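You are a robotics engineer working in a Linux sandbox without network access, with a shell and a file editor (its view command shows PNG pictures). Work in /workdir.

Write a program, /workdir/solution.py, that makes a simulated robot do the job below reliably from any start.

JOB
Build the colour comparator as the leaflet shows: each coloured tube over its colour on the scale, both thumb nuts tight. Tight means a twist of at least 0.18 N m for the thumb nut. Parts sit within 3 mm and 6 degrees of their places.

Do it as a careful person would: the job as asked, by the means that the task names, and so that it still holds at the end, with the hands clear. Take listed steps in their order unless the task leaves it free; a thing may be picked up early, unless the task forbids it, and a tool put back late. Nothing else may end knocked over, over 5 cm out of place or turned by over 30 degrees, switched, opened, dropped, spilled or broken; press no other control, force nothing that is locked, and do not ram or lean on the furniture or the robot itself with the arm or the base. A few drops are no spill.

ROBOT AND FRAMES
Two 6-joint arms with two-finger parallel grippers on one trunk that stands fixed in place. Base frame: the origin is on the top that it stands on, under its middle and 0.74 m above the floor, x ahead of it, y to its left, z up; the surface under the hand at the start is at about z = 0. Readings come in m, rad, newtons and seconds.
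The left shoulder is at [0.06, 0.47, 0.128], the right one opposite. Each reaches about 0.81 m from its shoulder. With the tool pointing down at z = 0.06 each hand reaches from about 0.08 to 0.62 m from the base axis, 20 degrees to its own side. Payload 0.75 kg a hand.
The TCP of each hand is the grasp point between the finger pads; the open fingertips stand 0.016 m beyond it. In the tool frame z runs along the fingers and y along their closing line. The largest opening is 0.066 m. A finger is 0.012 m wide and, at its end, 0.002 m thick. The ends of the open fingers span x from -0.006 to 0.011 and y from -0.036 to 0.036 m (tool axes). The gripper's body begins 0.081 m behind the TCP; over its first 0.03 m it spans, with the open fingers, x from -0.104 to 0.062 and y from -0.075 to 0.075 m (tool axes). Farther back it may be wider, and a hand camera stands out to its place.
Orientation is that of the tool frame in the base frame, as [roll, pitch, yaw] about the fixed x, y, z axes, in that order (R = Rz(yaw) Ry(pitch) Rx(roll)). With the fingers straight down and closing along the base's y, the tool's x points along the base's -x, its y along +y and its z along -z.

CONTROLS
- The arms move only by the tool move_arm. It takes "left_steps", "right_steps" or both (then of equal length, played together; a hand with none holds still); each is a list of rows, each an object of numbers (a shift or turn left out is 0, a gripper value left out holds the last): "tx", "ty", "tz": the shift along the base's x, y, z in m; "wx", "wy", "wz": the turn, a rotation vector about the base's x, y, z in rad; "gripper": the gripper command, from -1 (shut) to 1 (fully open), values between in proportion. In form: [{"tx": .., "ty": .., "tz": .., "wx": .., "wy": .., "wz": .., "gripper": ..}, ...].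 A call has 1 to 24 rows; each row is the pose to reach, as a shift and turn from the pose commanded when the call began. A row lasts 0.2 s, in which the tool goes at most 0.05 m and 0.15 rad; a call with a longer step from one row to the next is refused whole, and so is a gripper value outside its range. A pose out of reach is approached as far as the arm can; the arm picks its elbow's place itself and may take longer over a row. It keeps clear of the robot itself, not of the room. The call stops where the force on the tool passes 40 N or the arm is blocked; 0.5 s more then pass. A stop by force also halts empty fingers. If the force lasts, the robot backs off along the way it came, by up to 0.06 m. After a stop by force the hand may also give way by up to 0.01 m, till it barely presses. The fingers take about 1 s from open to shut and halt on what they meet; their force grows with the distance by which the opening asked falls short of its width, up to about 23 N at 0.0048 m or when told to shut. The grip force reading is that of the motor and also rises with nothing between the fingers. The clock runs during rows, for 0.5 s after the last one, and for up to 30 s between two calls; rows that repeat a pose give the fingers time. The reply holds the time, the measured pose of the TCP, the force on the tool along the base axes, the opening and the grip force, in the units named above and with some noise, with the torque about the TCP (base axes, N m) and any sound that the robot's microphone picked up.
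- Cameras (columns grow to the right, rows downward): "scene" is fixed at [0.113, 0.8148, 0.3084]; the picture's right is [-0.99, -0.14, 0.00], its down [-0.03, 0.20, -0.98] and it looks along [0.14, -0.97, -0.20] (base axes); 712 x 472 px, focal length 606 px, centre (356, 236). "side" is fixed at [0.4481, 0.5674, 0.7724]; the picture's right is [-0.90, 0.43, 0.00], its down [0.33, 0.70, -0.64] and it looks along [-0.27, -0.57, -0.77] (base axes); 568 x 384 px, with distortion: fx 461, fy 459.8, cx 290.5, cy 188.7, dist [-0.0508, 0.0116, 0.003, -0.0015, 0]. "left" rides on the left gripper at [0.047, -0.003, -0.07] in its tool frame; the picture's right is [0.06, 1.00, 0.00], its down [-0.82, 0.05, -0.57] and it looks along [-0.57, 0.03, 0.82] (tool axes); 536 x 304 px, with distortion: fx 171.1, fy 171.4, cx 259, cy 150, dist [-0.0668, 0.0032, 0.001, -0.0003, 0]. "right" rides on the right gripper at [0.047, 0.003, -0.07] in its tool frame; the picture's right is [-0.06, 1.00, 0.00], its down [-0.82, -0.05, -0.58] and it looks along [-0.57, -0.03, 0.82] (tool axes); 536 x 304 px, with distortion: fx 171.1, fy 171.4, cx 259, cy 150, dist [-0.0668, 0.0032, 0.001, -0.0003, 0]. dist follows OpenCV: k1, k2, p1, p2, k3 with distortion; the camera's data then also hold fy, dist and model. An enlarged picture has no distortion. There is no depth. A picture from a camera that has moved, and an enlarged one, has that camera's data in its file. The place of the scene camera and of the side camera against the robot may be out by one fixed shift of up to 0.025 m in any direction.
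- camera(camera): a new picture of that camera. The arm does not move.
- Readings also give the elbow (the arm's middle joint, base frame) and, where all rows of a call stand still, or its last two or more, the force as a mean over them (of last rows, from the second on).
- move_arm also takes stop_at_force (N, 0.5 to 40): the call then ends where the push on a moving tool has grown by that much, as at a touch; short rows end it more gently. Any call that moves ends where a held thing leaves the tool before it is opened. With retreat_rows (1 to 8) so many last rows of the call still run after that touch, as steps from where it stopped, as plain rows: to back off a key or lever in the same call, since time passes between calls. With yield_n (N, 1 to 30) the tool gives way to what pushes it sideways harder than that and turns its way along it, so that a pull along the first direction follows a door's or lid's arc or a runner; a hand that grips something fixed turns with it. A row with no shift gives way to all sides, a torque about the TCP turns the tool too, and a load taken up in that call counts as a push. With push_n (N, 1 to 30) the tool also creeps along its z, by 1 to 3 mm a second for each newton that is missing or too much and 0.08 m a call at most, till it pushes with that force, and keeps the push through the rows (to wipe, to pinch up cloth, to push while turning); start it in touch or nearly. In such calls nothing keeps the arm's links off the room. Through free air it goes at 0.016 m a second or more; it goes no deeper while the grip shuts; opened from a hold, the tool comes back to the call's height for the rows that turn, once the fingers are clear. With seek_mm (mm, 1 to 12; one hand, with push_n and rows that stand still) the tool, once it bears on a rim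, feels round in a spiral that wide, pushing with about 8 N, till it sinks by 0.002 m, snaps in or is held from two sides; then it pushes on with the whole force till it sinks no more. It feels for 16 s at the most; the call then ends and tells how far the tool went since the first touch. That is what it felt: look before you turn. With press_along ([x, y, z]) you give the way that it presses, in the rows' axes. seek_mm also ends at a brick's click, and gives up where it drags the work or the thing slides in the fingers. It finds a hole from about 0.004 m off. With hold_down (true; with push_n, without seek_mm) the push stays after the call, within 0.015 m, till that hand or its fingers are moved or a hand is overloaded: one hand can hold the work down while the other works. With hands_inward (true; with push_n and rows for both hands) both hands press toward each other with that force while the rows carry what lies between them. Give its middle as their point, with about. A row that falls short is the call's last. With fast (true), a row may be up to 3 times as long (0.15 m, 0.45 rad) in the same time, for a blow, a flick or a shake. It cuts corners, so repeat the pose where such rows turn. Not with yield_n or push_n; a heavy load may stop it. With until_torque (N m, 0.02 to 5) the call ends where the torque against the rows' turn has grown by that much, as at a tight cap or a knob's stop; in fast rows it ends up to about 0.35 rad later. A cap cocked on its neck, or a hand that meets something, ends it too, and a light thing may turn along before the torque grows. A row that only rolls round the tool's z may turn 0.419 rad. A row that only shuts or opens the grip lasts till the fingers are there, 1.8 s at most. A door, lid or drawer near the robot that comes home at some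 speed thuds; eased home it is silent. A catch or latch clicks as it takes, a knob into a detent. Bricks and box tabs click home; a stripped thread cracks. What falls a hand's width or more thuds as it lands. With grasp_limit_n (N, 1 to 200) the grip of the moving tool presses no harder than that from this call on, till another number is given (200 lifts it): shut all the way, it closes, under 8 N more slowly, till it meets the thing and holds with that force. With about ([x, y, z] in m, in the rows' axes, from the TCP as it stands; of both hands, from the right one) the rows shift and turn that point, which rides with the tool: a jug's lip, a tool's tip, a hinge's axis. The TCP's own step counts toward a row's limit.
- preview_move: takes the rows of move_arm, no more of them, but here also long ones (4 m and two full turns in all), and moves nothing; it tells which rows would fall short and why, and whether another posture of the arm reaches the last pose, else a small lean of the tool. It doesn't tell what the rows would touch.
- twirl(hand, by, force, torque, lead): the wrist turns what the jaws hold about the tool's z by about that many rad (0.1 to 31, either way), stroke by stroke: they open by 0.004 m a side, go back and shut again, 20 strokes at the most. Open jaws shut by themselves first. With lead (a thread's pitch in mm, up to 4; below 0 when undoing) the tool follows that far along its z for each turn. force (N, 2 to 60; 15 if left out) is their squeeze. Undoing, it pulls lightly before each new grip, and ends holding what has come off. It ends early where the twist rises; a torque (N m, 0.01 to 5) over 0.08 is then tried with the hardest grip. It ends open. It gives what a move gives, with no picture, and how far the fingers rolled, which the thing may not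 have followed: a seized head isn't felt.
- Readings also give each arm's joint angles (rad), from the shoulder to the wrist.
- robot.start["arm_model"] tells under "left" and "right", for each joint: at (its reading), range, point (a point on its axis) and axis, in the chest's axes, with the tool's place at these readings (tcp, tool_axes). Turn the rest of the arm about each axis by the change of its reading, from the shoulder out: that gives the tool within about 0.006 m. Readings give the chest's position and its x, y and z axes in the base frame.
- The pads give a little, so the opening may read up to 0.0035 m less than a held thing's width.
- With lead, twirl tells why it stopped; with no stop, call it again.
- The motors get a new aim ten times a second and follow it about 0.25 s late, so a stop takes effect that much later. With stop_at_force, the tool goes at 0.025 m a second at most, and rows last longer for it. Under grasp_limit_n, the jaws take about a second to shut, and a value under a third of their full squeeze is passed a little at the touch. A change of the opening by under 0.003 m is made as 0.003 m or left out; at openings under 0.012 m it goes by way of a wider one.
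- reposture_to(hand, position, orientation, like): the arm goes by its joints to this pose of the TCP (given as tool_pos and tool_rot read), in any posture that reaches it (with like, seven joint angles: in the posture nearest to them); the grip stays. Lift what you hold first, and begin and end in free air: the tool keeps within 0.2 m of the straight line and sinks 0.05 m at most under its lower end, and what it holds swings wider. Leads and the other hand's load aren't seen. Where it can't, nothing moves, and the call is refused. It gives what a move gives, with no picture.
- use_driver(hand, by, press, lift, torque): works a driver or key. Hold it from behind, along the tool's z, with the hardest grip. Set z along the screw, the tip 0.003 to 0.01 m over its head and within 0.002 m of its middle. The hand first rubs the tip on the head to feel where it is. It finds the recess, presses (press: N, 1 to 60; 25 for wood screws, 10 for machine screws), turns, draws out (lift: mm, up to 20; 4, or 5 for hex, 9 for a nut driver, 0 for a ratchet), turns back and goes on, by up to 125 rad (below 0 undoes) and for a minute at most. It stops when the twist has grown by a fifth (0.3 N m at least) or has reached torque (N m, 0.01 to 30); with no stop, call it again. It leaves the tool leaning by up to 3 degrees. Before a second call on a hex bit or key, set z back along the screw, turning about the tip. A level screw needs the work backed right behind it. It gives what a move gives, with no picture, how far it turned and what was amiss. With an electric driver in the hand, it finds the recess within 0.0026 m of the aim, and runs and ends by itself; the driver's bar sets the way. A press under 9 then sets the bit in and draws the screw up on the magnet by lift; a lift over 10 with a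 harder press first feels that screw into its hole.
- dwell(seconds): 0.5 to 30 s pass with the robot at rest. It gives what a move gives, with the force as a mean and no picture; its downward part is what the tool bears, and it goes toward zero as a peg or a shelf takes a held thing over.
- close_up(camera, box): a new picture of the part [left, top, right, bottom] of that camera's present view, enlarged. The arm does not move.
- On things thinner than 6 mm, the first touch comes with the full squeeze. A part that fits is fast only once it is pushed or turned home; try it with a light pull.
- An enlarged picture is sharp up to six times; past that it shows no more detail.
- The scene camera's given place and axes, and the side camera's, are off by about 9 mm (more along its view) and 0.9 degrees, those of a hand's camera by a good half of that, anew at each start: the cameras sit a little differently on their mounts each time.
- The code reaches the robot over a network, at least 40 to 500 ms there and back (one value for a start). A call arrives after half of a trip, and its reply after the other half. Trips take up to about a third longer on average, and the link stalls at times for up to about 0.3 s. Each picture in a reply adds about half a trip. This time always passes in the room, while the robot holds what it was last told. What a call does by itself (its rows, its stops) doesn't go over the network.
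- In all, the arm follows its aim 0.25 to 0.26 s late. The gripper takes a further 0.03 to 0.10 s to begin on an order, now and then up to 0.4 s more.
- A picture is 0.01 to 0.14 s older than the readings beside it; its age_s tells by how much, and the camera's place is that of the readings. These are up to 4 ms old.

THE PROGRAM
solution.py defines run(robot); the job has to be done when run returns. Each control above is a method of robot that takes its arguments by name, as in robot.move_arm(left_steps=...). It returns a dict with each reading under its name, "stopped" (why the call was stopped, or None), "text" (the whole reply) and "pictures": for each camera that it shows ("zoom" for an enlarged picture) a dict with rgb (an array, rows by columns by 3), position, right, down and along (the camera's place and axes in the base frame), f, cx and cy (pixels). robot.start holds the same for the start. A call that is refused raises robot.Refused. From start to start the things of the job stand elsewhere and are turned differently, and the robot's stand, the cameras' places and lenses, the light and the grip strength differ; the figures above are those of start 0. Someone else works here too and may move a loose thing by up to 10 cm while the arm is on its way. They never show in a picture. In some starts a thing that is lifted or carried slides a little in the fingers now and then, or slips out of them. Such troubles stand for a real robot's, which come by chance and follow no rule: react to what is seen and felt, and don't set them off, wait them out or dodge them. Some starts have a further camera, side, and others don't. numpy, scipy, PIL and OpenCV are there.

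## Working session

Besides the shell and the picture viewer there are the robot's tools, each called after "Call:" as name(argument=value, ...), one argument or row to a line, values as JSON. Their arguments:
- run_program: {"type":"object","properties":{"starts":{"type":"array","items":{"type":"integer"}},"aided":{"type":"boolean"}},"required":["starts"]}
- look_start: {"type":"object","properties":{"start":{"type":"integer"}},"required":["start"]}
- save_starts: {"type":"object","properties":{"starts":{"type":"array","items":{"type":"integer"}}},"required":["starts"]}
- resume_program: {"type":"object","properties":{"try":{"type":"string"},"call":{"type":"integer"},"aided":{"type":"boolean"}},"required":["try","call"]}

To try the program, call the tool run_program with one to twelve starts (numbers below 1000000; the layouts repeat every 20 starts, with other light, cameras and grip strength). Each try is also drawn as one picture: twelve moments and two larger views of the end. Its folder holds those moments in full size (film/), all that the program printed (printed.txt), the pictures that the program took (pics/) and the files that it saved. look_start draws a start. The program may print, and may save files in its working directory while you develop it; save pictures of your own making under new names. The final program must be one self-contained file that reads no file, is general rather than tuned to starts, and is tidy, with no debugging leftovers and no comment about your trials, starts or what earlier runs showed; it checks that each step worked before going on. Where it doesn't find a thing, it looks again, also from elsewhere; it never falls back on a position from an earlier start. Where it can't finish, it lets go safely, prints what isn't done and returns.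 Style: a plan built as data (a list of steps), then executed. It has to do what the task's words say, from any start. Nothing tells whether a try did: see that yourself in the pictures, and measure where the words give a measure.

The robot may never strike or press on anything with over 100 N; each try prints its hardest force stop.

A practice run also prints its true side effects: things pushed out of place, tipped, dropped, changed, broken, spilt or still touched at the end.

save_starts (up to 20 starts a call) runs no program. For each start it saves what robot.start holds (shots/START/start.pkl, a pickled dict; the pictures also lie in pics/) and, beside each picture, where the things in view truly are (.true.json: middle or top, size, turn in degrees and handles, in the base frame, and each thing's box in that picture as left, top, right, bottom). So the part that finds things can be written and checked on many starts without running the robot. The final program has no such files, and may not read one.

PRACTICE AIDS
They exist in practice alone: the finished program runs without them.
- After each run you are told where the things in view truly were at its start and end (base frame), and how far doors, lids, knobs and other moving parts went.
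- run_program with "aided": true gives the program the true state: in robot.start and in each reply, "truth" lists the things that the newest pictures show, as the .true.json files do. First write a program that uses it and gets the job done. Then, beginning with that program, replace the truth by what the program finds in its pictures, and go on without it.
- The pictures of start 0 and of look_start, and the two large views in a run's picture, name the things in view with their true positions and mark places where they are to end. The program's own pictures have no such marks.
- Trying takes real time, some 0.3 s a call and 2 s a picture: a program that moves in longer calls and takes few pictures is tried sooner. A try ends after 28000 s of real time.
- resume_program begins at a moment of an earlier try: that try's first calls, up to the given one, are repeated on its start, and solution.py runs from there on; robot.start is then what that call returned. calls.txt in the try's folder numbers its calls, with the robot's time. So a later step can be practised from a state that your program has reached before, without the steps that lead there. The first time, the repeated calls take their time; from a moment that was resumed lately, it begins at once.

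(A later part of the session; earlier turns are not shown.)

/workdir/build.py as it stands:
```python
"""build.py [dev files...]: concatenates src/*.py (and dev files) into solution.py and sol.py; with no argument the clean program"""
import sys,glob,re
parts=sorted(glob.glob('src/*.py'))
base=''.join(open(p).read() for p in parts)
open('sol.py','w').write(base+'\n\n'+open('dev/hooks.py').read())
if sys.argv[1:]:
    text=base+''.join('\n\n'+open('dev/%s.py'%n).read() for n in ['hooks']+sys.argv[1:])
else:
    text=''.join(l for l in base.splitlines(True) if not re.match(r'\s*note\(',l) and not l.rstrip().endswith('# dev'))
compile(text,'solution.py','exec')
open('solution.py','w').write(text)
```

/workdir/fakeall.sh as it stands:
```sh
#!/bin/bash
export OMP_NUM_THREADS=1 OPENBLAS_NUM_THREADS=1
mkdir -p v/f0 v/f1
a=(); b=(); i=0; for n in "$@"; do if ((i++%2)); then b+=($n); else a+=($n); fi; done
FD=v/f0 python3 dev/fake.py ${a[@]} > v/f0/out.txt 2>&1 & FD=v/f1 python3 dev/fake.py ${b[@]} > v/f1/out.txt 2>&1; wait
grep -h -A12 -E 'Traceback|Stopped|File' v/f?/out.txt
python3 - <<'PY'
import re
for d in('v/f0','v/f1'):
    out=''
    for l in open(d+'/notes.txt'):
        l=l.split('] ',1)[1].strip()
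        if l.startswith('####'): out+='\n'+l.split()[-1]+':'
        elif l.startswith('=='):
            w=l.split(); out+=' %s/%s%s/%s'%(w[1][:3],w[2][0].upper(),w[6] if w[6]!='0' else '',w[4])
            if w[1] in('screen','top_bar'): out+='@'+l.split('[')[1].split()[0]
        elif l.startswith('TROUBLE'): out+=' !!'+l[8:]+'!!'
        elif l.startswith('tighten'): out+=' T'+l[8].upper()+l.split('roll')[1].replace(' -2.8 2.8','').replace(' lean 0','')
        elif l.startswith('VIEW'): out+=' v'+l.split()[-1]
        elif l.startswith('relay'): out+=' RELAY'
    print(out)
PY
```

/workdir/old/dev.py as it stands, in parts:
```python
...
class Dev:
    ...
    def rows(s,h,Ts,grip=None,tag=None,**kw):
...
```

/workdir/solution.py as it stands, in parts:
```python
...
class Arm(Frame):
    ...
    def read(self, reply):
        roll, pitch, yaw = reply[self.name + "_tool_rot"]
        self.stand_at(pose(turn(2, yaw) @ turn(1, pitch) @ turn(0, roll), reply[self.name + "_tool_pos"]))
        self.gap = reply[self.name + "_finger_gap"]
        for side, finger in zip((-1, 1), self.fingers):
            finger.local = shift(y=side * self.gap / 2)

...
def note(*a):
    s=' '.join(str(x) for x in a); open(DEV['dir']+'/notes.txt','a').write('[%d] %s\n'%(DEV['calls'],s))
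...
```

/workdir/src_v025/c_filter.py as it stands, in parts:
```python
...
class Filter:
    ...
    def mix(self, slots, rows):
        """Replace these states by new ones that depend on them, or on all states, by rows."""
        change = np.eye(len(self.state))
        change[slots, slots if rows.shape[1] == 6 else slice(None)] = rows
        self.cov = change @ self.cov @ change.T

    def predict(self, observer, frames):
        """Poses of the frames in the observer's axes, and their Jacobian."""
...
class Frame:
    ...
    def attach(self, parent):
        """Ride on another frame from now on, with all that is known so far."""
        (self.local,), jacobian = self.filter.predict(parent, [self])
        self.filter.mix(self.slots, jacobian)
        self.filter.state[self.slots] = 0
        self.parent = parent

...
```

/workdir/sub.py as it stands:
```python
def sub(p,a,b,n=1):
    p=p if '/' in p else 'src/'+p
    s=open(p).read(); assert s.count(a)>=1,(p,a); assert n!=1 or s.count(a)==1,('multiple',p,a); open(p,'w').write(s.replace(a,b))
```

```bash
cd /workdir && cat src/e_vision.py src/c_filter.py
```

```text
# ---------------------------------------------------------------- pictures

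def camera_pose(picture):
    u, _, v = np.linalg.svd(np.c_[picture["right"], picture["down"], picture["along"]])
    return pose(u @ v, picture["position"])


class View:
    """One picture with its lens; points are given in the camera's axes."""

    def __init__(self, picture):
        self.image = picture["rgb"].astype(np.float32)
        self.size = np.array(self.image.shape[1::-1])
        self.focal = np.array([picture["f"], picture.get("fy", picture["f"])])
        self.centre = np.array([picture["cx"], picture["cy"]]) - 0.5
        self.dist = np.array(picture["dist"]) if "dist" in picture else np.zeros(5)

    def project(self, points):
        x, y = np.moveaxis(points[..., :2] / np.maximum(points[..., 2:], 1e-3), -1, 0)
        k1, k2, p1, p2, k3 = self.dist
        square = np.minimum(x * x + y * y, 9)
        gain = 1 + square * (k1 + square * (k2 + square * k3))
        bent = [x * gain + 2 * p1 * x * y + p2 * (square + 2 * x * x), y * gain + p1 * (square + 2 * y * y) + 2 * p2 * x * y]
        return np.stack(bent, -1) * self.focal + self.centre

    def shows(self, points, border=3):
        pixels = self.project(points)
        return ((points[..., 2] > 0.02) & (np.linalg.norm(points[..., :2], axis=-1) < 2.4 * points[..., 2])
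                & (pixels > border).all(-1) & (pixels < self.size - 1 - border).all(-1))

    def sample(self, pixels):
        return cv2.remap(self.image, pixels.astype(np.float32), None, cv2.INTER_LINEAR, borderMode=cv2.BORDER_REPLICATE)

    def strongest_colour(self, points):
        """Hue in degrees and saturation at that one of the points which is most colourful."""
        colours = self.sample(self.project(points)[None])[0] * self.shows(points)[:, None]
        return cv2.cvtColor(colours[None], cv2.COLOR_RGB2HSV)[0, np.ptp(colours, axis=1).argmax(), :2]

    def zoom_box(self, point, radius):
        """The box that shows a ball about a point as large as stays sharp."""
        rim = self.project(point + radius * np.array([(1, 0, 0), (-1, 0, 0), (0, 1, 0), (0, -1, 0)]))
        half = self.size / 2 * np.clip((np.ptp(rim, axis=0) / self.size).max(), 1 / 6, 0.7)
        middle = np.clip(rim.mean(0) + 0.5, half, self.size - half)
        return np.r_[middle - half, middle + half].tolist()

    def nearest_edges(self, pixels, normals, reach):
        """Offset along each normal to the likeliest edge within reach, and its strength (0 for none)."""
        span = np.ceil(reach.max()) + 1.5
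        steps = np.arange(-span, span + 0.1, 0.5)
        line = pixels[:, None] + steps[:, None] * normals[:, None]
        sideways = 1.5 * (normals[:, ::-1] * (1, -1))[:, None]
        profile = (self.sample(line - sideways) + self.sample(line) + self.sample(line + sideways)) / 3
        slope = np.linalg.norm(profile[:, 3:] - profile[:, :-3], axis=2)
        level = (profile[:, 4:-1] + profile[:, 1:-4]).mean(2) / 2
        before, peak, after = slope[:, :-2], slope[:, 1:-1], slope[:, 2:]
        offset = steps[2:-3] + 0.25 + 0.25 * (before - after) / np.minimum(before - 2 * peak + after, -1e-6)
        found = (peak > before) & (peak >= after) & (peak > 7) & (np.abs(offset) < reach[:, None])
        contrast = np.where(found, peak / (level + 30), 0)
        offset = np.where(found, offset, 0)
        merit = np.sqrt(np.minimum(contrast, 0.5)) * np.exp(-np.square(offset / reach[:, None]))
        best = np.arange(len(pixels)), merit.argmax(1)
        return offset[best], np.minimum(contrast[best] / 0.15, 1)

    def edge_rows(self, place, points, tangents):
        """For edge points of a thing at place: pixels, normals, pixels per twist, and tolerance in pixels."""
        inside = self.shows(apply(place, points))
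        points, tangents = points[inside], tangents[inside]
        local = apply(place, points)
        pixels = self.project(local)
        rates = np.stack([self.project(local + 1e-5 * axis) - pixels for axis in place[:3, :3].T], -1) / 1e-5
        normals = (rates @ tangents[..., None])[:, ::-1, 0] * (1, -1)
        normals /= np.linalg.norm(normals, axis=1, keepdims=True) + 1e-9
        gain = (normals[:, None] @ rates)[:, 0]
        tolerance = np.maximum(0.7, 0.25 * MM * np.linalg.norm(gain, axis=1))
        return pixels, normals, np.c_[gain, np.cross(points, gain)], tolerance


def name_colours(samples):
    """For each colour's name the index of the sample (hue, saturation) that shows it, or None if one is missing."""
    hue, saturation = np.transpose(samples)
    miss = np.abs(wrap((hue - np.array(list(HUES.values()))[:, None]) * DEG)) / DEG + 200 * (saturation < 0.2)
    names, picks = linear_sum_assignment(miss - 30 * saturation)
    return dict(zip(HUES, picks)) if miss[names, picks].max() < 30 else None


def unhidden(points, seen, places, grow=0.7 * MM):
    """Narrow the mask seen to the points that no frame hides; points and places are in the camera's axes."""
    rays = points / np.linalg.norm(points, axis=1, keepdims=True)
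    for frame, place in places.items():
        margin = grow if frame.slots is not None else grow + 0.8 * MM
        centre, radius = apply(place, frame.shape.centre), frame.shape.radius + 2 * margin
        near = np.flatnonzero(seen & (centre @ centre - np.square(np.maximum(rays @ centre, 0)) < radius ** 2))
        if len(near):
            back = inv(place)
            seen[near] = ~frame.shape.hides(back[:3, 3], apply(back, points[near]), margin)
    return seen


def unhidden_edges(frame, places):
    """Edge points of a frame that nothing hides; places holds every frame's pose in the camera's axes."""
    eye = inv(places[frame])[:3, 3]
    points, tangents = frame.shape.edges(eye)
    others = {other: place for other, place in places.items() if other is not frame}
    seen = unhidden(apply(places[frame], points), ~frame.shape.hides(eye, points, -0.3 * MM), others)
    return points[seen], tangents[seen]


@dataclass(frozen=True)
class Fit:
    """Poses in a camera's axes, their information and pull, and the agreement of each with the pictures."""

    poses: list
    info: np.ndarray
    pull: np.ndarray
    agreement: np.ndarray

    @property
    def clarity(self):
        return self.agreement[:, :2].mean(1) @ self.agreement[:, 2] / max(self.agreement[:, 2].sum(), 1)


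class EdgeFit:
    """Fits the edges of some frames to views taken from one place, starting from the filter's belief."""

    def __init__(self, views, frames, places, spread):
        self.views, self.frames, self.places, self.spread = views, frames, places, spread
        self.blocks = [slice(6 * k, 6 * k + 6) for k in range(len(frames))]

    def poses(self, twists):
        return [self.places[frame] @ from_twist(twists[block]) for frame, block in zip(self.frames, self.blocks)]

    def edges(self, twists):
        places = dict(self.places)
        for frame, place in zip(self.frames, self.poses(twists)):
            correction = place @ inv(self.places[frame])
            places.update({other: correction @ before for other, before in self.places.items()
                           if other is frame or other.rides_on(frame) and other not in self.frames})
        return [unhidden_edges(frame, places) for frame in self.frames]

    def match(self, place, edges, spread):
        """Rows, offsets, strengths and reaches of one frame's edge points, all in units of their tolerance."""
        found = [np.zeros((0, 9))]
        for view in self.views:
            pixels, normals, rows, tolerance = view.edge_rows(place, *edges)
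            reach = np.maximum(2.5 * np.sqrt((rows @ spread * rows).sum(1)), 2.5 * tolerance)
            if len(rows) and (view is self.views[0] or np.median(reach) < 14):
                reach = np.minimum(reach, 16)
                offset, strength = view.nearest_edges(pixels, normals, reach)
                found.append(np.c_[rows / tolerance[:, None], offset / tolerance, strength, reach / tolerance])
        found = np.vstack(found)
        return found[:, :6], *found[:, 6:].T

    def settle(self, twists, edges, shares):
        """Match and solve by turns, while the search narrows to these shares of the prior spread."""
        size = len(twists)
        for share in shares:
            matches = [self.match(place, found, share ** 2 * self.spread[block, block])
                       for place, found, block in zip(self.poses(twists), edges, self.blocks)]
            step = np.zeros(size)
            for _ in range(4):
                info, pull = np.zeros((size, size)), np.zeros(size)
                for (rows, offset, strength, reach), block in zip(matches, self.blocks):
                    weight = strength / (1 + np.square((offset - rows @ step[block]) / (0.3 * reach)))
                    info[block, block], pull[block] = rows.T * weight @ rows, rows.T @ (weight * offset)
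                step = self.spread @ np.linalg.solve(np.eye(size) + info @ self.spread, pull + info @ twists) - twists
            twists = twists + step
        agreement = [self.agreement(rows, (np.abs(offset - rows @ step[block]) < 1) & (strength > 0), block)
                     for (rows, offset, strength, _), block in zip(matches, self.blocks)]
        return twists, info, pull - info @ step, np.array(agreement)

    def agreement(self, rows, fits, block):
        """Share of the edge points that fit, overall and in the worst direction, and the number in view."""
        if len(rows) < 8:
            return 0, 0, len(rows)
        floor = np.diag(spread_of(0.3, 0.3) ** -2.0) + np.linalg.inv(self.spread[block, block])
        worst = np.linalg.eigvals(np.linalg.solve(rows.T @ rows + floor, rows[fits].T @ rows[fits] + floor)).real.min()
        return fits.mean(), worst, len(rows)

    def solve(self, tries, random):
        """The best fit from several starts."""
        best, merit = None, -1
        root = np.linalg.cholesky(self.spread)
        for attempt in range(tries):
            twists = root @ random.normal(size=len(root)) * (0.9 if attempt else 0)
            edges = [(points[::2], tangents[::2]) for points, tangents in self.edges(twists)]
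            twists, _, _, agreement = self.settle(twists, edges, (1, 1, 0.6, 0.4, 0.25, 0.15, 0.08, 0))
            judged = agreement[agreement[:, 2] >= 8]
            if judged[:, :2].sum() > merit:
                best, merit = twists, judged[:, :2].sum()
            if (judged[:, :2] > (0.75, 0.55)).all():
                break
        twists, info, pull, agreement = self.settle(best, self.edges(best), (0.1, 0.03, 0, 0))
        return Fit(self.poses(twists), info, pull, agreement)


# ---------------------------------------------------------------- estimation

class Filter:
    """One Kalman filter over the errors of the arms and cameras and the poses of all things."""

    def __init__(self):
        self.state, self.cov = np.zeros(0), np.zeros((0, 0))

    def reserve(self, sigmas):
        first = len(self.state)
        self.state = np.r_[self.state, np.zeros(len(sigmas))]
        self.cov = np.pad(self.cov, (0, len(sigmas)))
        slots = slice(first, len(self.state))
        self.blur(slots, sigmas)
        return slots

    def blur(self, slots, sigmas, keep=1.0):
        """Keep only a share of what is known about these states, and add noise: sigmas, or a root of its covariance."""
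        root = np.diag(sigmas) if np.ndim(sigmas) == 1 else sigmas
        self.state[slots] *= keep
        self.cov[slots, :] *= keep
        self.cov[:, slots] *= keep
        self.cov[slots, slots] += root @ root.T

    def mix(self, slots, rows):
        """Replace these states by new ones that depend on them, or on all states, by rows."""
        change = np.eye(len(self.state))
        change[slots, slots if rows.shape[1] == 6 else slice(None)] = rows
        self.cov = change @ self.cov @ change.T

    def predict(self, observer, frames):
        """Poses of the frames in the observer's axes, and their Jacobian."""
        eye, eye_jacobian = observer.locate()
        poses, jacobians = [], []
        for frame in frames:
            place, jacobian = frame.locate()
            poses.append(inv(eye) @ place)
            jacobians.append(jacobian - adjoint(inv(poses[-1])) @ eye_jacobian)
        return poses, np.vstack(jacobians)

    def update(self, observer, frames, seen, info, pull, noise):
        """Fuse relative poses whose cost about seen is  twist' info twist / 2 - pull' twist."""
        prior = self.state.copy()
        for _ in range(3):
            poses, jacobian = self.predict(observer, frames)
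            gap = np.concatenate([to_twist(inv(a) @ b) for a, b in zip(poses, seen)])
            spread = jacobian @ self.cov @ jacobian.T + np.diag(np.square(noise))
            gain = self.cov @ jacobian.T @ np.linalg.inv(np.eye(len(gap)) + info @ spread)
            self.state = prior + gain @ (pull + info @ (gap + jacobian @ (self.state - prior)))
        self.cov -= gain @ info @ jacobian @ self.cov
        self.cov = (self.cov + self.cov.T) / 2


def spread_of(shifts, turns):
    """Six standard deviations from mm and degrees, each one number or three."""
    return np.r_[np.broadcast_to(shifts, 3) * MM, np.broadcast_to(turns, 3) * DEG]


class Frame:
    """An estimated pose that rides on its parent, or stands in the base frame."""

    def __init__(self, estimator, parent, local, sigmas=None, shape=None, name=""):
        self.filter, self.parent, self.local, self.shape, self.name = estimator, parent, local, shape, name
        self.slots = None if sigmas is None else estimator.reserve(sigmas)

    def relative(self):
        return self.local if self.slots is None else self.local @ from_twist(self.filter.state[self.slots])

    def pose(self):
        return self.relative() if self.parent is None else self.parent.pose() @ self.relative()

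    def position(self, point=(0, 0, 0)):
        return apply(self.pose(), np.array(point) * MM)

    def locate(self):
        place, jacobian = self.relative(), np.zeros((6, len(self.filter.state)))
        if self.parent is not None:
            above, jacobian = self.parent.locate()
            place, jacobian = above @ place, adjoint(inv(place)) @ jacobian
        if self.slots is not None:
            jacobian[:, self.slots] += np.eye(6)
        return place, jacobian

    def blur(self, sigmas):
        self.local, self.filter.state[self.slots] = self.relative(), 0
        self.filter.blur(self.slots, sigmas)

    def put(self, parent, local, sigmas):
        """Forget the pose and begin anew."""
        self.parent, self.local = parent, local
        self.filter.blur(self.slots, sigmas, keep=0)

    def attach(self, parent):
        """Ride on another frame from now on, with all that is known so far."""
        (self.local,), jacobian = self.filter.predict(parent, [self])
        self.filter.mix(self.slots, jacobian)
        self.filter.state[self.slots] = 0
        self.parent = parent

    def rides_on(self, other):
        return self is other or self.parent is not None and self.parent.rides_on(other)
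```

```bash
cd /workdir && cat > unused.py <<'EOF'
import ast,sys,collections,re
src=open('solution.py').read(); t=ast.parse(src)
loads=collections.Counter()
for n in ast.walk(t):
    if isinstance(n,ast.Name) and isinstance(n.ctx,ast.Load): loads[n.id]+=1
    if isinstance(n,ast.Attribute) and isinstance(n.ctx,ast.Load): loads[n.attr]+=1
for n in ast.walk(t):
    if isinstance(n,(ast.FunctionDef,ast.ClassDef)) and not loads[n.name] and not n.name.startswith('__'): print('def',n.name)
    if isinstance(n,(ast.Import,ast.ImportFrom)):
        for a in n.names:
            if not loads[a.asname or a.name]: print('import',a.name)
    if isinstance(n,ast.Attribute) and isinstance(n.ctx,ast.Store) and not loads[n.attr]: print('attr',n.attr)
    if isinstance(n,ast.Name) and isinstance(n.ctx,ast.Store) and not loads[n.id] and n.id!='_': print('name',n.id,n.lineno)
    if isinstance(n,ast.FunctionDef):
        l={m.id for m in ast.walk(n) if isinstance(m,ast.Name) and isinstance(m.ctx,ast.Load)}
        s={m.id for m in ast.walk(n) if isinstance(m,ast.Name) and isinstance(m.ctx,ast.Store)}|{a.arg for a in n.args.args}
        if s-l-{'_','self','cls'}: print('local',n.name,s-l-{'_','self','cls'})
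print('lines',src.count('\n'),'longest',max(map(len,src.splitlines())),'over 125:',sum(len(l)>125 for l in src.splitlines()))
print([w for w in('note(','dev','truth','open(','pickle') if w in src])
EOF
python3 build.py && python3 unused.py; python3 build.py main; ./fakeall.sh 6 4; head -30 src/a_geometry.py
```

```text
def attach
lines 2194 longest 135 over 125: 6
['dev']

6: v4 v23 scr/R50/18.9@-29.84 RELAY red/L/1.4 ora/L/1.4 yel/L/1.4 gre/L/1.4 tea/L/1.3 blu/L/1.3 pur/L/1.3 top/L/1.3@2. thu/L30/2.8 TL thu/R20/2.2 TL lean 4 lon/L15/0.6 lon/L15/1.0

4: v4 v1 scr/R/1.7@2. red/L/1.4 ora/L/1.4 yel/L/1.4 gre/L15/1.6 tea/L15/1.6 blu/L30/2.2 pur/L30/2.3 top/R/1.2@-2. thu/R/1.7 TL thu/R20/2.1 TR lon/R45/2.4 lon/L55/4.1
"""Builds the colour comparator with two arms; PLAN, at the end of this file, lists the steps.

The hand cameras find the things by their edges. One filter keeps their poses together with the
errors of the arms' readings, so every grasp and insertion is aimed by what is seen, and checked.
"""

from contextlib import suppress
from dataclasses import dataclass, replace
from functools import partial
from itertools import product

import cv2
import numpy as np
from scipy.ndimage import distance_transform_edt
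from scipy.optimize import linear_sum_assignment
from scipy.spatial import ConvexHull

MM = 1e-3
DEG = np.pi / 180


# ---------------------------------------------------------------- poses

def pose(rotation=None, position=(0, 0, 0)):
    """Homogeneous transform(s) from rotation matrices and positions."""
    rotation = np.eye(3) if rotation is None else np.asarray(rotation)
    position = np.asarray(position, float)
    lead = np.broadcast_shapes(rotation.shape[:-2], position.shape[:-1])
    out = np.zeros(lead + (4, 4))
    out[..., :3, :3], out[..., :3, 3], out[..., 3, 3] = rotation, position, 1
```

```bash
cd /workdir && cat > e7.py <<'EOF'
from sub import sub
sub('c_filter.py','''    def attach(self, parent):
        """Ride on another frame from now on, with all that is known so far."""
        (self.local,), jacobian = self.filter.predict(parent, [self])
        self.filter.mix(self.slots, jacobian)
        self.filter.state[self.slots] = 0
        self.parent = parent

''','')
sub('c_filter.py','''        """Replace these states by new ones that depend on them, or on all states, by rows."""
        change = np.eye(len(self.state))
        change[slots, slots if rows.shape[1] == 6 else slice(None)] = rows
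''','''        """Replace these states by new ones that depend on them by rows."""
        change = np.eye(len(self.state))
        change[slots, slots] = rows
''')
EOF
python3 e7.py; grep -n "mix(" src/*.py dev/*.py; python3 build.py main
```

```text
src/c_filter.py:27:    def mix(self, slots, rows):
src/c_parts.py:147:        self.filter.mix(self.slots, adjoint(inv(symmetry)))
```

Call:
run_program(
  starts=[60,61,62,63,64,65,66,67,68,69],
  aided=true,
)

```text
start 60: the program ran to its end; ended at 1043 s after 1014 calls; force stops 0; side effects: none; picture: runs/026_start60/film.png
truly, at the start (base frame, m): comparator block middle [0.275, -0.053, 0.057], turned -99.0 degrees; red standard tube middle [0.232, 0.264, 0.04], turned -60.0 degrees; orange standard tube middle [0.155, 0.277, 0.04], turned -60.0 degrees; yellow standard tube middle [0.284, 0.294, 0.04], turned -60.0 degrees; green standard tube middle [0.205, 0.191, 0.04], turned -60.0 degrees; teal standard tube middle [0.257, 0.221, 0.04], turned -60.0 degrees; blue standard tube middle [0.18, 0.234, 0.04], turned -60.0 degrees; purple standard tube middle [0.207, 0.307, 0.04], turned -60.0 degrees; long sample cell middle [0.259, 0.337, 0.064], turned -60.0 degrees; long sample cell middle [0.309, 0.251, 0.064], turned -60.0 degrees; milky screen middle [0.331, -0.308, 0.029], turned 179.0 degrees; top bar middle [0.331, -0.26, 0.018], turned 179.0 degrees; thumb nut middle [0.219, -0.402, 0.008], turned 1.0 degrees; thumb nut middle [0.404, -0.057, 0.008], turned 106.0 degrees; tube block middle [0.232, 0.264, 0.014], turned -60.0 degrees; parts rest middle [0.331, -0.283, 0.01], turned 179.0 degrees
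truly, at the end (base frame, m): comparator block middle [0.272, -0.053, 0.057], turned -98.0 degrees; red standard tube middle [0.285, 0.055, 0.057], turned -84.0 degrees; yellow standard tube middle [0.279, 0.006, 0.057], turned -83.0 degrees; green standard tube middle [0.276, -0.017, 0.057], turned -84.0 degrees; teal standard tube middle [0.272, -0.04, 0.057], turned -174.0 degrees; blue standard tube middle [0.269, -0.065, 0.057], turned -98.0 degrees; purple standard tube middle [0.265, -0.088, 0.057], turned -141.0 degrees; long sample cell middle [0.256, -0.15, 0.081], turned -9.0 degrees; long sample cell middle [0.26, -0.12, 0.081], turned -81.0 degrees; milky screen middle [0.286, -0.054, 0.047], turned -98.0 degrees; top bar middle [0.27, -0.053, 0.097], turned -98.0 degrees; thumb nut middle [0.251, -0.185, 0.109], turned -22.0 degrees; thumb nut middle [0.289, 0.08, 0.109], turned 65.0 degrees; parts rest middle [0.331, -0.283, 0.01], turned 179.0 degrees; tube block middle [0.232, 0.264, 0.014], turned -60.0 degrees
trouble: the long cell is not seen where it should be
The colour comparator is built.
calls 1014 cpu 84

start 61: the program ran to its end; ended at 1135 s after 964 calls; force stops 0; side effects: none; picture: runs/026_start61/film.png
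truly, at the start (base frame, m): comparator block middle [0.306, -0.033, 0.057], turned -59.0 degrees; red standard tube middle [0.293, 0.246, 0.04], turned -103.0 degrees; orange standard tube middle [0.245, 0.308, 0.04], turned -103.0 degrees; yellow standard tube middle [0.351, 0.233, 0.04], turned -103.0 degrees; green standard tube middle [0.223, 0.21, 0.04], turned -103.0 degrees; teal standard tube middle [0.282, 0.197, 0.04], turned -103.0 degrees; blue standard tube middle [0.234, 0.259, 0.04], turned -103.0 degrees; purple standard tube middle [0.304, 0.295, 0.04], turned -103.0 degrees; long sample cell middle [0.362, 0.281, 0.064], turned -103.0 degrees; long sample cell middle [0.34, 0.184, 0.064], turned -103.0 degrees; milky screen middle [0.364, -0.331, 0.029], turned 177.0 degrees; top bar middle [0.366, -0.283, 0.018], turned 177.0 degrees; thumb nut middle [0.327, -0.388, 0.008], turned -12.0 degrees; thumb nut middle [0.516, -0.426, 0.008], turned 24.0 degrees; tube block middle [0.293, 0.246, 0.014], turned -103.0 degrees; parts rest middle [0.365, -0.305, 0.01], turned 177.0 degrees
truly, at the end (base frame, m): comparator block middle [0.303, -0.032, 0.057], turned -60.0 degrees; red standard tube middle [0.248, 0.061, 0.057], turned -90.0 degrees; orange standard tube middle [0.26, 0.041, 0.057], turned -106.0 degrees; yellow standard tube middle [0.272, 0.019, 0.057], turned -60.0 degrees; green standard tube middle [0.284, -0.002, 0.057], turned -93.0 degrees; teal standard tube middle [0.296, -0.023, 0.057], turned -166.0 degrees; blue standard tube middle [0.307, -0.043, 0.057], turned -106.0 degrees; purple standard tube middle [0.319, -0.064, 0.057], turned -138.0 degrees; long sample cell middle [0.335, -0.092, 0.081], turned -137.0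 degrees; long sample cell middle [0.35, -0.118, 0.081], turned -45.0 degrees; milky screen middle [0.314, -0.024, 0.047], turned 120.0 degrees; top bar middle [0.301, -0.032, 0.097], turned -61.0 degrees; thumb nut middle [0.368, -0.149, 0.109], turned 17.0 degrees; thumb nut middle [0.235, 0.084, 0.109], turned 91.0 degrees; parts rest middle [0.365, -0.305, 0.01], turned 177.0 degrees; tube block middle [0.293, 0.246, 0.014], turned -103.0 degrees
The colour comparator is built.
calls 964 cpu 81

start 62: the program ran to its end; ended at 1031 s after 970 calls; force stops 0; side effects: none; picture: runs/026_start62/film.png
truly, at the start (base frame, m): comparator block middle [0.239, -0.06, 0.057], turned 46.0 degrees; red standard tube middle [0.303, 0.243, 0.04], turned -96.0 degrees; orange standard tube middle [0.248, 0.299, 0.04], turned -96.0 degrees; yellow standard tube middle [0.362, 0.237, 0.04], turned -96.0 degrees; green standard tube middle [0.238, 0.2, 0.04], turned -96.0 degrees; teal standard tube middle [0.297, 0.193, 0.04], turned -96.0 degrees; blue standard tube middle [0.243, 0.249, 0.04], turned -96.0 degrees; purple standard tube middle [0.308, 0.293, 0.04], turned -96.0 degrees; long sample cell middle [0.368, 0.286, 0.064], turned -96.0 degrees; long sample cell middle [0.357, 0.187, 0.064], turned -96.0 degrees; milky screen middle [0.297, -0.278, 0.029], turned -179.0 degrees; top bar middle [0.296, -0.23, 0.018], turned -179.0 degrees; thumb nut middle [0.215, -0.348, 0.008], turned 56.0 degrees; thumb nut middle [0.305, -0.343, 0.008], turned -146.0 degrees; tube block middle [0.303, 0.243, 0.014], turned -96.0 degrees; leaflet middle [0.581, 0.079, 0.133], turned -100.0 degrees
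truly, at the end (base frame, m): comparator block middle [0.238, -0.059, 0.057], turned 47.0 degrees; red standard tube middle [0.165, -0.139, 0.057], turned 105.0 degrees; orange standard tube middle [0.182, -0.122, 0.057], turned 61.0 degrees; yellow standard tube middle [0.198, -0.104, 0.057], turned -103.0 degrees; green standard tube middle [0.215, -0.087, 0.057], turned 107.0 degrees; teal standard tube middle [0.231, -0.069, 0.057], turned -148.0 degrees; blue standard tube middle [0.247, -0.052, 0.057], turned -148.0 degrees; purple standard tube middle [0.263, -0.034, 0.057], turned 137.0 degrees; long sample cell middle [0.286, -0.011, 0.081], turned -133.0 degrees; long sample cell middle [0.306, 0.012, 0.081], turned -162.0 degrees; milky screen middle [0.228, -0.051, 0.047], turned -133.0 degrees; top bar middle [0.239, -0.061, 0.097], turned 47.0 degrees; thumb nut middle [0.33, 0.037, 0.109], turned -38.0 degrees; thumb nut middle [0.148, -0.159, 0.109], turned -164.0 degrees; tube block middle [0.303, 0.243, 0.014], turned -96.0 degrees; parts rest middle [0.296, -0.253, 0.01], turned -179.0 degrees
The colour comparator is built.
calls 970 cpu 74

start 63: the program ran to its end; ended at 1202 s after 1001 calls; force stops 0; side effects: none; picture: runs/026_start63/film.png
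truly, at the start (base frame, m): comparator block middle [0.279, -0.042, 0.057], turned -118.0 degrees; red standard tube middle [0.207, 0.26, 0.04], turned -124.0 degrees; orange standard tube middle [0.185, 0.335, 0.04], turned -124.0 degrees; yellow standard tube middle [0.257, 0.226, 0.04], turned -124.0 degrees; green standard tube middle [0.13, 0.252, 0.04], turned -124.0 degrees; teal standard tube middle [0.179, 0.218, 0.04], turned -124.0 degrees; blue standard tube middle [0.158, 0.293, 0.04], turned -124.0 degrees; purple standard tube middle [0.235, 0.301, 0.04], turned -124.0 degrees; long sample cell middle [0.285, 0.268, 0.064], turned -124.0 degrees; long sample cell middle [0.229, 0.185, 0.064], turned -124.0 degrees; milky screen middle [0.313, -0.281, 0.029], turned 179.0 degrees; top bar middle [0.313, -0.233, 0.018], turned 179.0 degrees; thumb nut middle [0.452, -0.443, 0.008], turned -168.0 degrees; thumb nut middle [0.201, -0.353, 0.008], turned -160.0 degrees; parts rest middle [0.313, -0.256, 0.01], turned 179.0 degrees; leaflet middle [0.597, 0.027, 0.133], turned -95.0 degrees
truly, at the end (base frame, m): comparator block middle [0.277, -0.04, 0.057], turned -117.0 degrees; red standard tube middle [0.325, 0.056, 0.057], turned -131.0 degrees; orange standard tube middle [0.314, 0.035, 0.057], turned -147.0 degrees; yellow standard tube middle [0.303, 0.013, 0.057], turned 48.0 degrees; green standard tube middle [0.292, -0.007, 0.057], turned -132.0 degrees; teal standard tube middle [0.28, -0.029, 0.057], turned 138.0 degrees; blue standard tube middle [0.27, -0.05, 0.057], turned 78.0 degrees; purple standard tube middle [0.259, -0.071, 0.057], turned -177.0 degrees; long sample cell middle [0.244, -0.101, 0.081], turned -147.0 degrees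; long sample cell middle [0.231, -0.127, 0.081], turned -162.0 degrees; milky screen middle [0.288, -0.047, 0.047], turned -117.0 degrees; top bar middle [0.276, -0.04, 0.097], turned -117.0 degrees; thumb nut middle [0.214, -0.159, 0.109], turned -166.0 degrees; thumb nut middle [0.336, 0.08, 0.109], turned 7.0 degrees; parts rest middle [0.313, -0.256, 0.01], turned 179.0 degrees; tube block middle [0.207, 0.26, 0.014], turned -124.0 degrees
trouble: the thumb nut is not seen where it should be
The colour comparator is built.
calls 1001 cpu 87

start 64: the program ran to its end; ended at 1132 s after 942 calls; force stops 0; side effects: none; picture: runs/026_start64/film.png
truly, at the start (base frame, m): comparator block middle [0.222, -0.105, 0.057], turned -81.0 degrees; red standard tube middle [0.356, 0.183, 0.04], turned -104.0 degrees; orange standard tube middle [0.309, 0.245, 0.04], turned -104.0 degrees; yellow standard tube middle [0.414, 0.169, 0.04], turned -104.0 degrees; green standard tube middle [0.286, 0.148, 0.04], turned -104.0 degrees; teal standard tube middle [0.344, 0.134, 0.04], turned -104.0 degrees; blue standard tube middle [0.298, 0.197, 0.04], turned -104.0 degrees; purple standard tube middle [0.368, 0.231, 0.04], turned -104.0 degrees; long sample cell middle [0.426, 0.217, 0.064], turned -104.0 degrees; long sample cell middle [0.402, 0.12, 0.064], turned -104.0 degrees; milky screen middle [0.38, -0.343, 0.029], turned 180.0 degrees; top bar middle [0.38, -0.295, 0.018], turned 180.0 degrees; thumb nut middle [0.385, -0.221, 0.008], turned -113.0 degrees; thumb nut middle [0.16, -0.342, 0.008], turned -84.0 degrees; tube block middle [0.356, 0.183, 0.014], turned -104.0 degrees; parts rest middle [0.38, -0.318, 0.01], turned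 180.0 degrees
truly, at the end (base frame, m): comparator block middle [0.222, -0.104, 0.057], turned -81.0 degrees; red standard tube middle [0.203, 0.003, 0.057], turned -96.0 degrees; orange standard tube middle [0.206, -0.021, 0.057], turned 54.0 degrees; yellow standard tube middle [0.211, -0.045, 0.057], turned -66.0 degrees; green standard tube middle [0.214, -0.069, 0.057], turned 129.0 degrees; teal standard tube middle [0.218, -0.092, 0.057], turned -126.0 degrees; blue standard tube middle [0.222, -0.116, 0.057], turned 113.0 degrees; purple standard tube middle [0.225, -0.14, 0.057], turned 158.0 degrees; long sample cell middle [0.235, -0.202, 0.081], turned 116.0 degrees; long sample cell middle [0.23, -0.172, 0.081], turned -172.0 degrees; milky screen middle [0.234, -0.101, 0.047], turned -81.0 degrees; top bar middle [0.219, -0.104, 0.097], turned -81.0 degrees; thumb nut middle [0.199, 0.028, 0.109], turned -99.0 degrees; thumb nut middle [0.24, -0.236, 0.109], turned -67.0 degrees; parts rest middle [0.38, -0.318, 0.01], turned -180.0 degrees; tube block middle [0.356, 0.183, 0.014], turned -104.0 degrees
The colour comparator is built.
calls 942 cpu 81

start 65: the program ran to its end; ended at 869 s after 668 calls; force stops 0; side effects: none; picture: runs/026_start65/film.png
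truly, at the start (base frame, m): comparator block middle [0.323, 0.108, 0.057], turned -127.0 degrees; red standard tube middle [0.367, 0.375, 0.04], turned -84.0 degrees; orange standard tube middle [0.302, 0.418, 0.04], turned -84.0 degrees; yellow standard tube middle [0.427, 0.382, 0.04], turned -84.0 degrees; green standard tube middle [0.313, 0.319, 0.04], turned -84.0 degrees; teal standard tube middle [0.373, 0.325, 0.04], turned -84.0 degrees; blue standard tube middle [0.308, 0.368, 0.04], turned -84.0 degrees; purple standard tube middle [0.362, 0.425, 0.04], turned -84.0 degrees; long sample cell middle [0.421, 0.432, 0.064], turned -84.0 degrees; long sample cell middle [0.432, 0.332, 0.064], turned -84.0 degrees; milky screen middle [0.341, -0.205, 0.029], turned -180.0 degrees; top bar middle [0.341, -0.157, 0.018], turned -180.0 degrees; thumb nut middle [0.414, -0.364, 0.008], turned 14.0 degrees; thumb nut middle [0.426, -0.075, 0.008], turned 170.0 degrees; tube block middle [0.367, 0.375, 0.014], turned -84.0 degrees; parts rest middle [0.341, -0.18, 0.01], turned -180.0 degrees
truly, at the end (base frame, m): comparator block middle [0.323, 0.108, 0.057], turned -127.0 degrees; red standard tube middle [0.387, 0.196, 0.057], turned 7.0 degrees; orange standard tube middle [0.372, 0.176, 0.057], turned -142.0 degrees; yellow standard tube middle [0.358, 0.158, 0.057], turned -112.0 degrees; green standard tube middle [0.343, 0.138, 0.057], turned -142.0 degrees; teal standard tube middle [0.329, 0.118, 0.057], turned 158.0 degrees; blue standard tube middle [0.314, 0.1, 0.057], turned -7.0 degrees; purple standard tube middle [0.3, 0.08, 0.057], turned 150.0 degrees; long sample cell middle [0.421, 0.432, 0.064], turned -84.0 degrees; long sample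 cell middle [0.432, 0.332, 0.064], turned -84.0 degrees; milky screen middle [0.333, 0.101, 0.047], turned 53.0 degrees; top bar middle [0.322, 0.108, 0.098], turned -127.0 degrees; thumb nut middle [0.414, -0.364, 0.008], turned 14.0 degrees; thumb nut middle [0.427, -0.124, 0.009], turned 162.0 degrees; tube block middle [0.367, 0.375, 0.014], turned -84.0 degrees; parts rest middle [0.341, -0.18, 0.01], turned -180.0 degrees
trouble: the left arm did not get through: stopped in row 7 (left hand): the held thing left the tool; the commanded pose is now the measured one
trouble: the thumb nut is not seen where it should be
trouble: no arm can bring the thumb nut to its place
trouble: no arm can bring the thumb nut to its place
trouble: no arm can bring the thumb nut to its place
trouble: no arm can bring the thumb nut to its place
trouble: no arm can bring the thumb nut to its place
Stopped: no arm can bring the thumb nut to its place. Not done: set a thumb nut on the left stud; screw the left thumb nut tight; set a thumb nut on the right stud; screw the right thumb nut tight; put a long cell in at TEST; put a long cell in at BLANK; take the hands clear.
calls 668 cpu 72

start 66: the program ran to its end; ended at 1105 s after 1051 calls; force stops 0; side effects: none; picture: runs/026_start66/film.png
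truly, at the start (base frame, m): comparator block middle [0.426, 0.161, 0.057], turned -90.0 degrees; red standard tube middle [0.263, 0.214, 0.04], turned -109.0 degrees; orange standard tube middle [0.223, 0.281, 0.04], turned -109.0 degrees; yellow standard tube middle [0.319, 0.194, 0.04], turned -109.0 degrees; green standard tube middle [0.189, 0.187, 0.04], turned -109.0 degrees; teal standard tube middle [0.246, 0.167, 0.04], turned -109.0 degrees; blue standard tube middle [0.206, 0.234, 0.04], turned -109.0 degrees; purple standard tube middle [0.279, 0.261, 0.04], turned -109.0 degrees; long sample cell middle [0.336, 0.241, 0.064], turned -109.0 degrees; long sample cell middle [0.303, 0.147, 0.064], turned -109.0 degrees; milky screen middle [0.252, -0.119, 0.029], turned -158.0 degrees; top bar middle [0.234, -0.075, 0.018], turned -158.0 degrees; thumb nut middle [0.241, -0.289, 0.008], turned 47.0 degrees; thumb nut middle [0.196, -0.21, 0.008], turned -132.0 degrees; parts rest middle [0.243, -0.096, 0.01], turned -158.0 degrees; tube block middle [0.263, 0.214, 0.014], turned -109.0 degrees
truly, at the end (base frame, m): comparator block middle [0.419, 0.162, 0.057], turned -91.0 degrees; red standard tube middle [0.419, 0.269, 0.057], turned -105.0 degrees; orange standard tube middle [0.418, 0.246, 0.057], turned -105.0 degrees; yellow standard tube middle [0.418, 0.221, 0.057], turned -75.0 degrees; green standard tube middle [0.418, 0.197, 0.057], turned -105.0 degrees; teal standard tube middle [0.417, 0.173, 0.057], turned -165.0 degrees; blue standard tube middle [0.417, 0.15, 0.057], turned 30.0 degrees; purple standard tube middle [0.416, 0.125, 0.057], turned -166.0 degrees; long sample cell middle [0.416, 0.063, 0.081], turned -166.0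 degrees; long sample cell middle [0.416, 0.093, 0.081], turned -103.0 degrees; milky screen middle [0.431, 0.161, 0.047], turned -91.0 degrees; top bar middle [0.418, 0.163, 0.097], turned -91.0 degrees; thumb nut middle [0.415, 0.028, 0.109], turned -157.0 degrees; thumb nut middle [0.418, 0.296, 0.109], turned -106.0 degrees; tube block middle [0.263, 0.214, 0.014], turned -109.0 degrees; parts rest middle [0.243, -0.095, 0.01], turned -158.0 degrees
trouble: the comparator block was not found
The colour comparator is built.
calls 1051 cpu 94

start 67: the program ran to its end; ended at 1201 s after 956 calls; force stops 0; side effects: none; picture: runs/026_start67/film.png
truly, at the start (base frame, m): comparator block middle [0.207, 0.013, 0.057], turned -134.0 degrees; red standard tube middle [0.253, 0.272, 0.04], turned -74.0 degrees; orange standard tube middle [0.181, 0.303, 0.04], turned -74.0 degrees; yellow standard tube middle [0.31, 0.289, 0.04], turned -74.0 degrees; green standard tube middle [0.209, 0.207, 0.04], turned -74.0 degrees; teal standard tube middle [0.267, 0.224, 0.04], turned -74.0 degrees; blue standard tube middle [0.195, 0.255, 0.04], turned -74.0 degrees; purple standard tube middle [0.238, 0.32, 0.04], turned -74.0 degrees; long sample cell middle [0.296, 0.337, 0.064], turned -74.0 degrees; long sample cell middle [0.324, 0.241, 0.064], turned -74.0 degrees; milky screen middle [0.262, -0.331, 0.029], turned 166.0 degrees; top bar middle [0.274, -0.284, 0.018], turned 166.0 degrees; thumb nut middle [0.26, -0.414, 0.008], turned 142.0 degrees; thumb nut middle [0.281, -0.16, 0.008], turned 101.0 degrees; tube block middle [0.253, 0.272, 0.014], turned -74.0 degrees; leaflet middle [0.567, 0.063, 0.133], turned -88.0 degrees
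truly, at the end (base frame, m): comparator block middle [0.204, 0.016, 0.057], turned -132.0 degrees; red standard tube middle [0.275, 0.097, 0.057], turned -148.0 degrees; orange standard tube middle [0.259, 0.079, 0.057], turned -118.0 degrees; yellow standard tube middle [0.243, 0.061, 0.057], turned 33.0 degrees; green standard tube middle [0.227, 0.043, 0.057], turned -118.0 degrees; teal standard tube middle [0.21, 0.026, 0.057], turned 153.0 degrees; blue standard tube middle [0.195, 0.008, 0.057], turned 18.0 degrees; purple standard tube middle [0.179, -0.01, 0.057], turned 153.0 degrees; long sample cell middle [0.156, -0.034, 0.081], turned -118.0 degrees; long sample cell middle [0.136, -0.056, 0.081], turned -163.0 degrees; milky screen middle [0.213, 0.007, 0.047], turned -132.0 degrees; top bar middle [0.204, 0.017, 0.097], turned -132.0 degrees; thumb nut middle [0.293, 0.116, 0.109], turned 15.0 degrees; thumb nut middle [0.113, -0.082, 0.109], turned 111.0 degrees; parts rest middle [0.268, -0.307, 0.01], turned 166.0 degrees; tube block middle [0.253, 0.272, 0.014], turned -74.0 degrees
The colour comparator is built.
calls 956 cpu 85

start 68: the program ran to its end; ended at 1331 s after 991 calls; force stops 0; side effects: none; picture: runs/026_start68/film.png
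truly, at the start (base frame, m): comparator block middle [0.33, -0.034, 0.057], turned -30.0 degrees; red standard tube middle [0.244, 0.284, 0.04], turned -113.0 degrees; orange standard tube middle [0.208, 0.354, 0.04], turned -113.0 degrees; yellow standard tube middle [0.299, 0.261, 0.04], turned -113.0 degrees; green standard tube middle [0.169, 0.262, 0.04], turned -113.0 degrees; teal standard tube middle [0.224, 0.238, 0.04], turned -113.0 degrees; blue standard tube middle [0.189, 0.308, 0.04], turned -113.0 degrees; purple standard tube middle [0.263, 0.33, 0.04], turned -113.0 degrees; long sample cell middle [0.319, 0.307, 0.064], turned -113.0 degrees; long sample cell middle [0.279, 0.215, 0.064], turned -113.0 degrees; milky screen middle [0.335, -0.319, 0.029], turned -171.0 degrees; top bar middle [0.328, -0.272, 0.018], turned -171.0 degrees; thumb nut middle [0.203, -0.422, 0.008], turned 16.0 degrees; thumb nut middle [0.449, -0.406, 0.008], turned 88.0 degrees; tube block middle [0.244, 0.284, 0.014], turned -113.0 degrees; parts rest middle [0.331, -0.294, 0.01], turned -171.0 degrees
truly, at the end (base frame, m): comparator block middle [0.329, -0.033, 0.057], turned -33.0 degrees; red standard tube middle [0.237, 0.024, 0.057], turned 132.0 degrees; orange standard tube middle [0.258, 0.01, 0.057], turned 131.0 degrees; yellow standard tube middle [0.278, -0.003, 0.057], turned -33.0 degrees; green standard tube middle [0.298, -0.016, 0.057], turned 132.0 degrees; teal standard tube middle [0.318, -0.028, 0.057], turned -107.0 degrees; blue standard tube middle [0.337, -0.042, 0.057], turned 132.0 degrees; purple standard tube middle [0.357, -0.055, 0.057], turned -64.0 degrees; long sample cell middle [0.386, -0.073, 0.081], turned -34.0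 degrees; long sample cell middle [0.412, -0.089, 0.081], turned -48.0 degrees; milky screen middle [0.337, -0.023, 0.047], turned -33.0 degrees; top bar middle [0.328, -0.035, 0.097], turned -33.0 degrees; thumb nut middle [0.44, -0.108, 0.109], turned 172.0 degrees; thumb nut middle [0.216, 0.038, 0.109], turned 129.0 degrees; tube block middle [0.244, 0.284, 0.014], turned -113.0 degrees; parts rest middle [0.331, -0.294, 0.01], turned -171.0 degrees
The colour comparator is built.
calls 991 cpu 78

start 69: the program ran to its end; ended at 1209 s after 968 calls; force stops 0; side effects: none; picture: runs/026_start69/film.png
truly, at the start (base frame, m): comparator block middle [0.193, -0.062, 0.057], turned -93.0 degrees; red standard tube middle [0.152, 0.228, 0.04], turned -85.0 degrees; orange standard tube middle [0.088, 0.272, 0.04], turned -85.0 degrees; yellow standard tube middle [0.212, 0.233, 0.04], turned -85.0 degrees; green standard tube middle [0.097, 0.173, 0.04], turned -85.0 degrees; teal standard tube middle [0.157, 0.178, 0.04], turned -85.0 degrees; blue standard tube middle [0.092, 0.222, 0.04], turned -85.0 degrees; purple standard tube middle [0.148, 0.278, 0.04], turned -85.0 degrees; long sample cell middle [0.207, 0.283, 0.064], turned -85.0 degrees; long sample cell middle [0.216, 0.184, 0.064], turned -85.0 degrees; milky screen middle [0.204, -0.362, 0.029], turned 169.0 degrees; top bar middle [0.213, -0.315, 0.018], turned 169.0 degrees; thumb nut middle [0.102, -0.179, 0.008], turned -46.0 degrees; thumb nut middle [0.308, -0.041, 0.008], turned -39.0 degrees; leaflet middle [0.502, -0.038, 0.133], turned -98.0 degrees; tube block middle [0.152, 0.228, 0.014], turned -85.0 degrees
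truly, at the end (base frame, m): comparator block middle [0.192, -0.062, 0.057], turned -94.0 degrees; red standard tube middle [0.197, 0.046, 0.057], turned -79.0 degrees; orange standard tube middle [0.196, 0.021, 0.057], turned -79.0 degrees; yellow standard tube middle [0.194, -0.003, 0.057], turned -94.0 degrees; green standard tube middle [0.193, -0.027, 0.057], turned -79.0 degrees; teal standard tube middle [0.191, -0.051, 0.057], turned -169.0 degrees; blue standard tube middle [0.189, -0.075, 0.057], turned -79.0 degrees; purple standard tube middle [0.187, -0.098, 0.057], turned 176.0 degrees; long sample cell middle [0.183, -0.162, 0.081], turned 116.0 degrees; long sample cell middle [0.185, -0.131, 0.081], turned -109.0 degrees; milky screen middle [0.204, -0.063, 0.047], turned -94.0 degrees; top bar middle [0.189, -0.062, 0.097], turned -94.0 degrees; thumb nut middle [0.181, -0.196, 0.109], turned -40.0 degrees; thumb nut middle [0.199, 0.071, 0.109], turned -106.0 degrees; parts rest middle [0.209, -0.337, 0.01], turned 169.0 degrees; tube block middle [0.152, 0.228, 0.014], turned -85.0 degrees
The colour comparator is built.
calls 968 cpu 84
```

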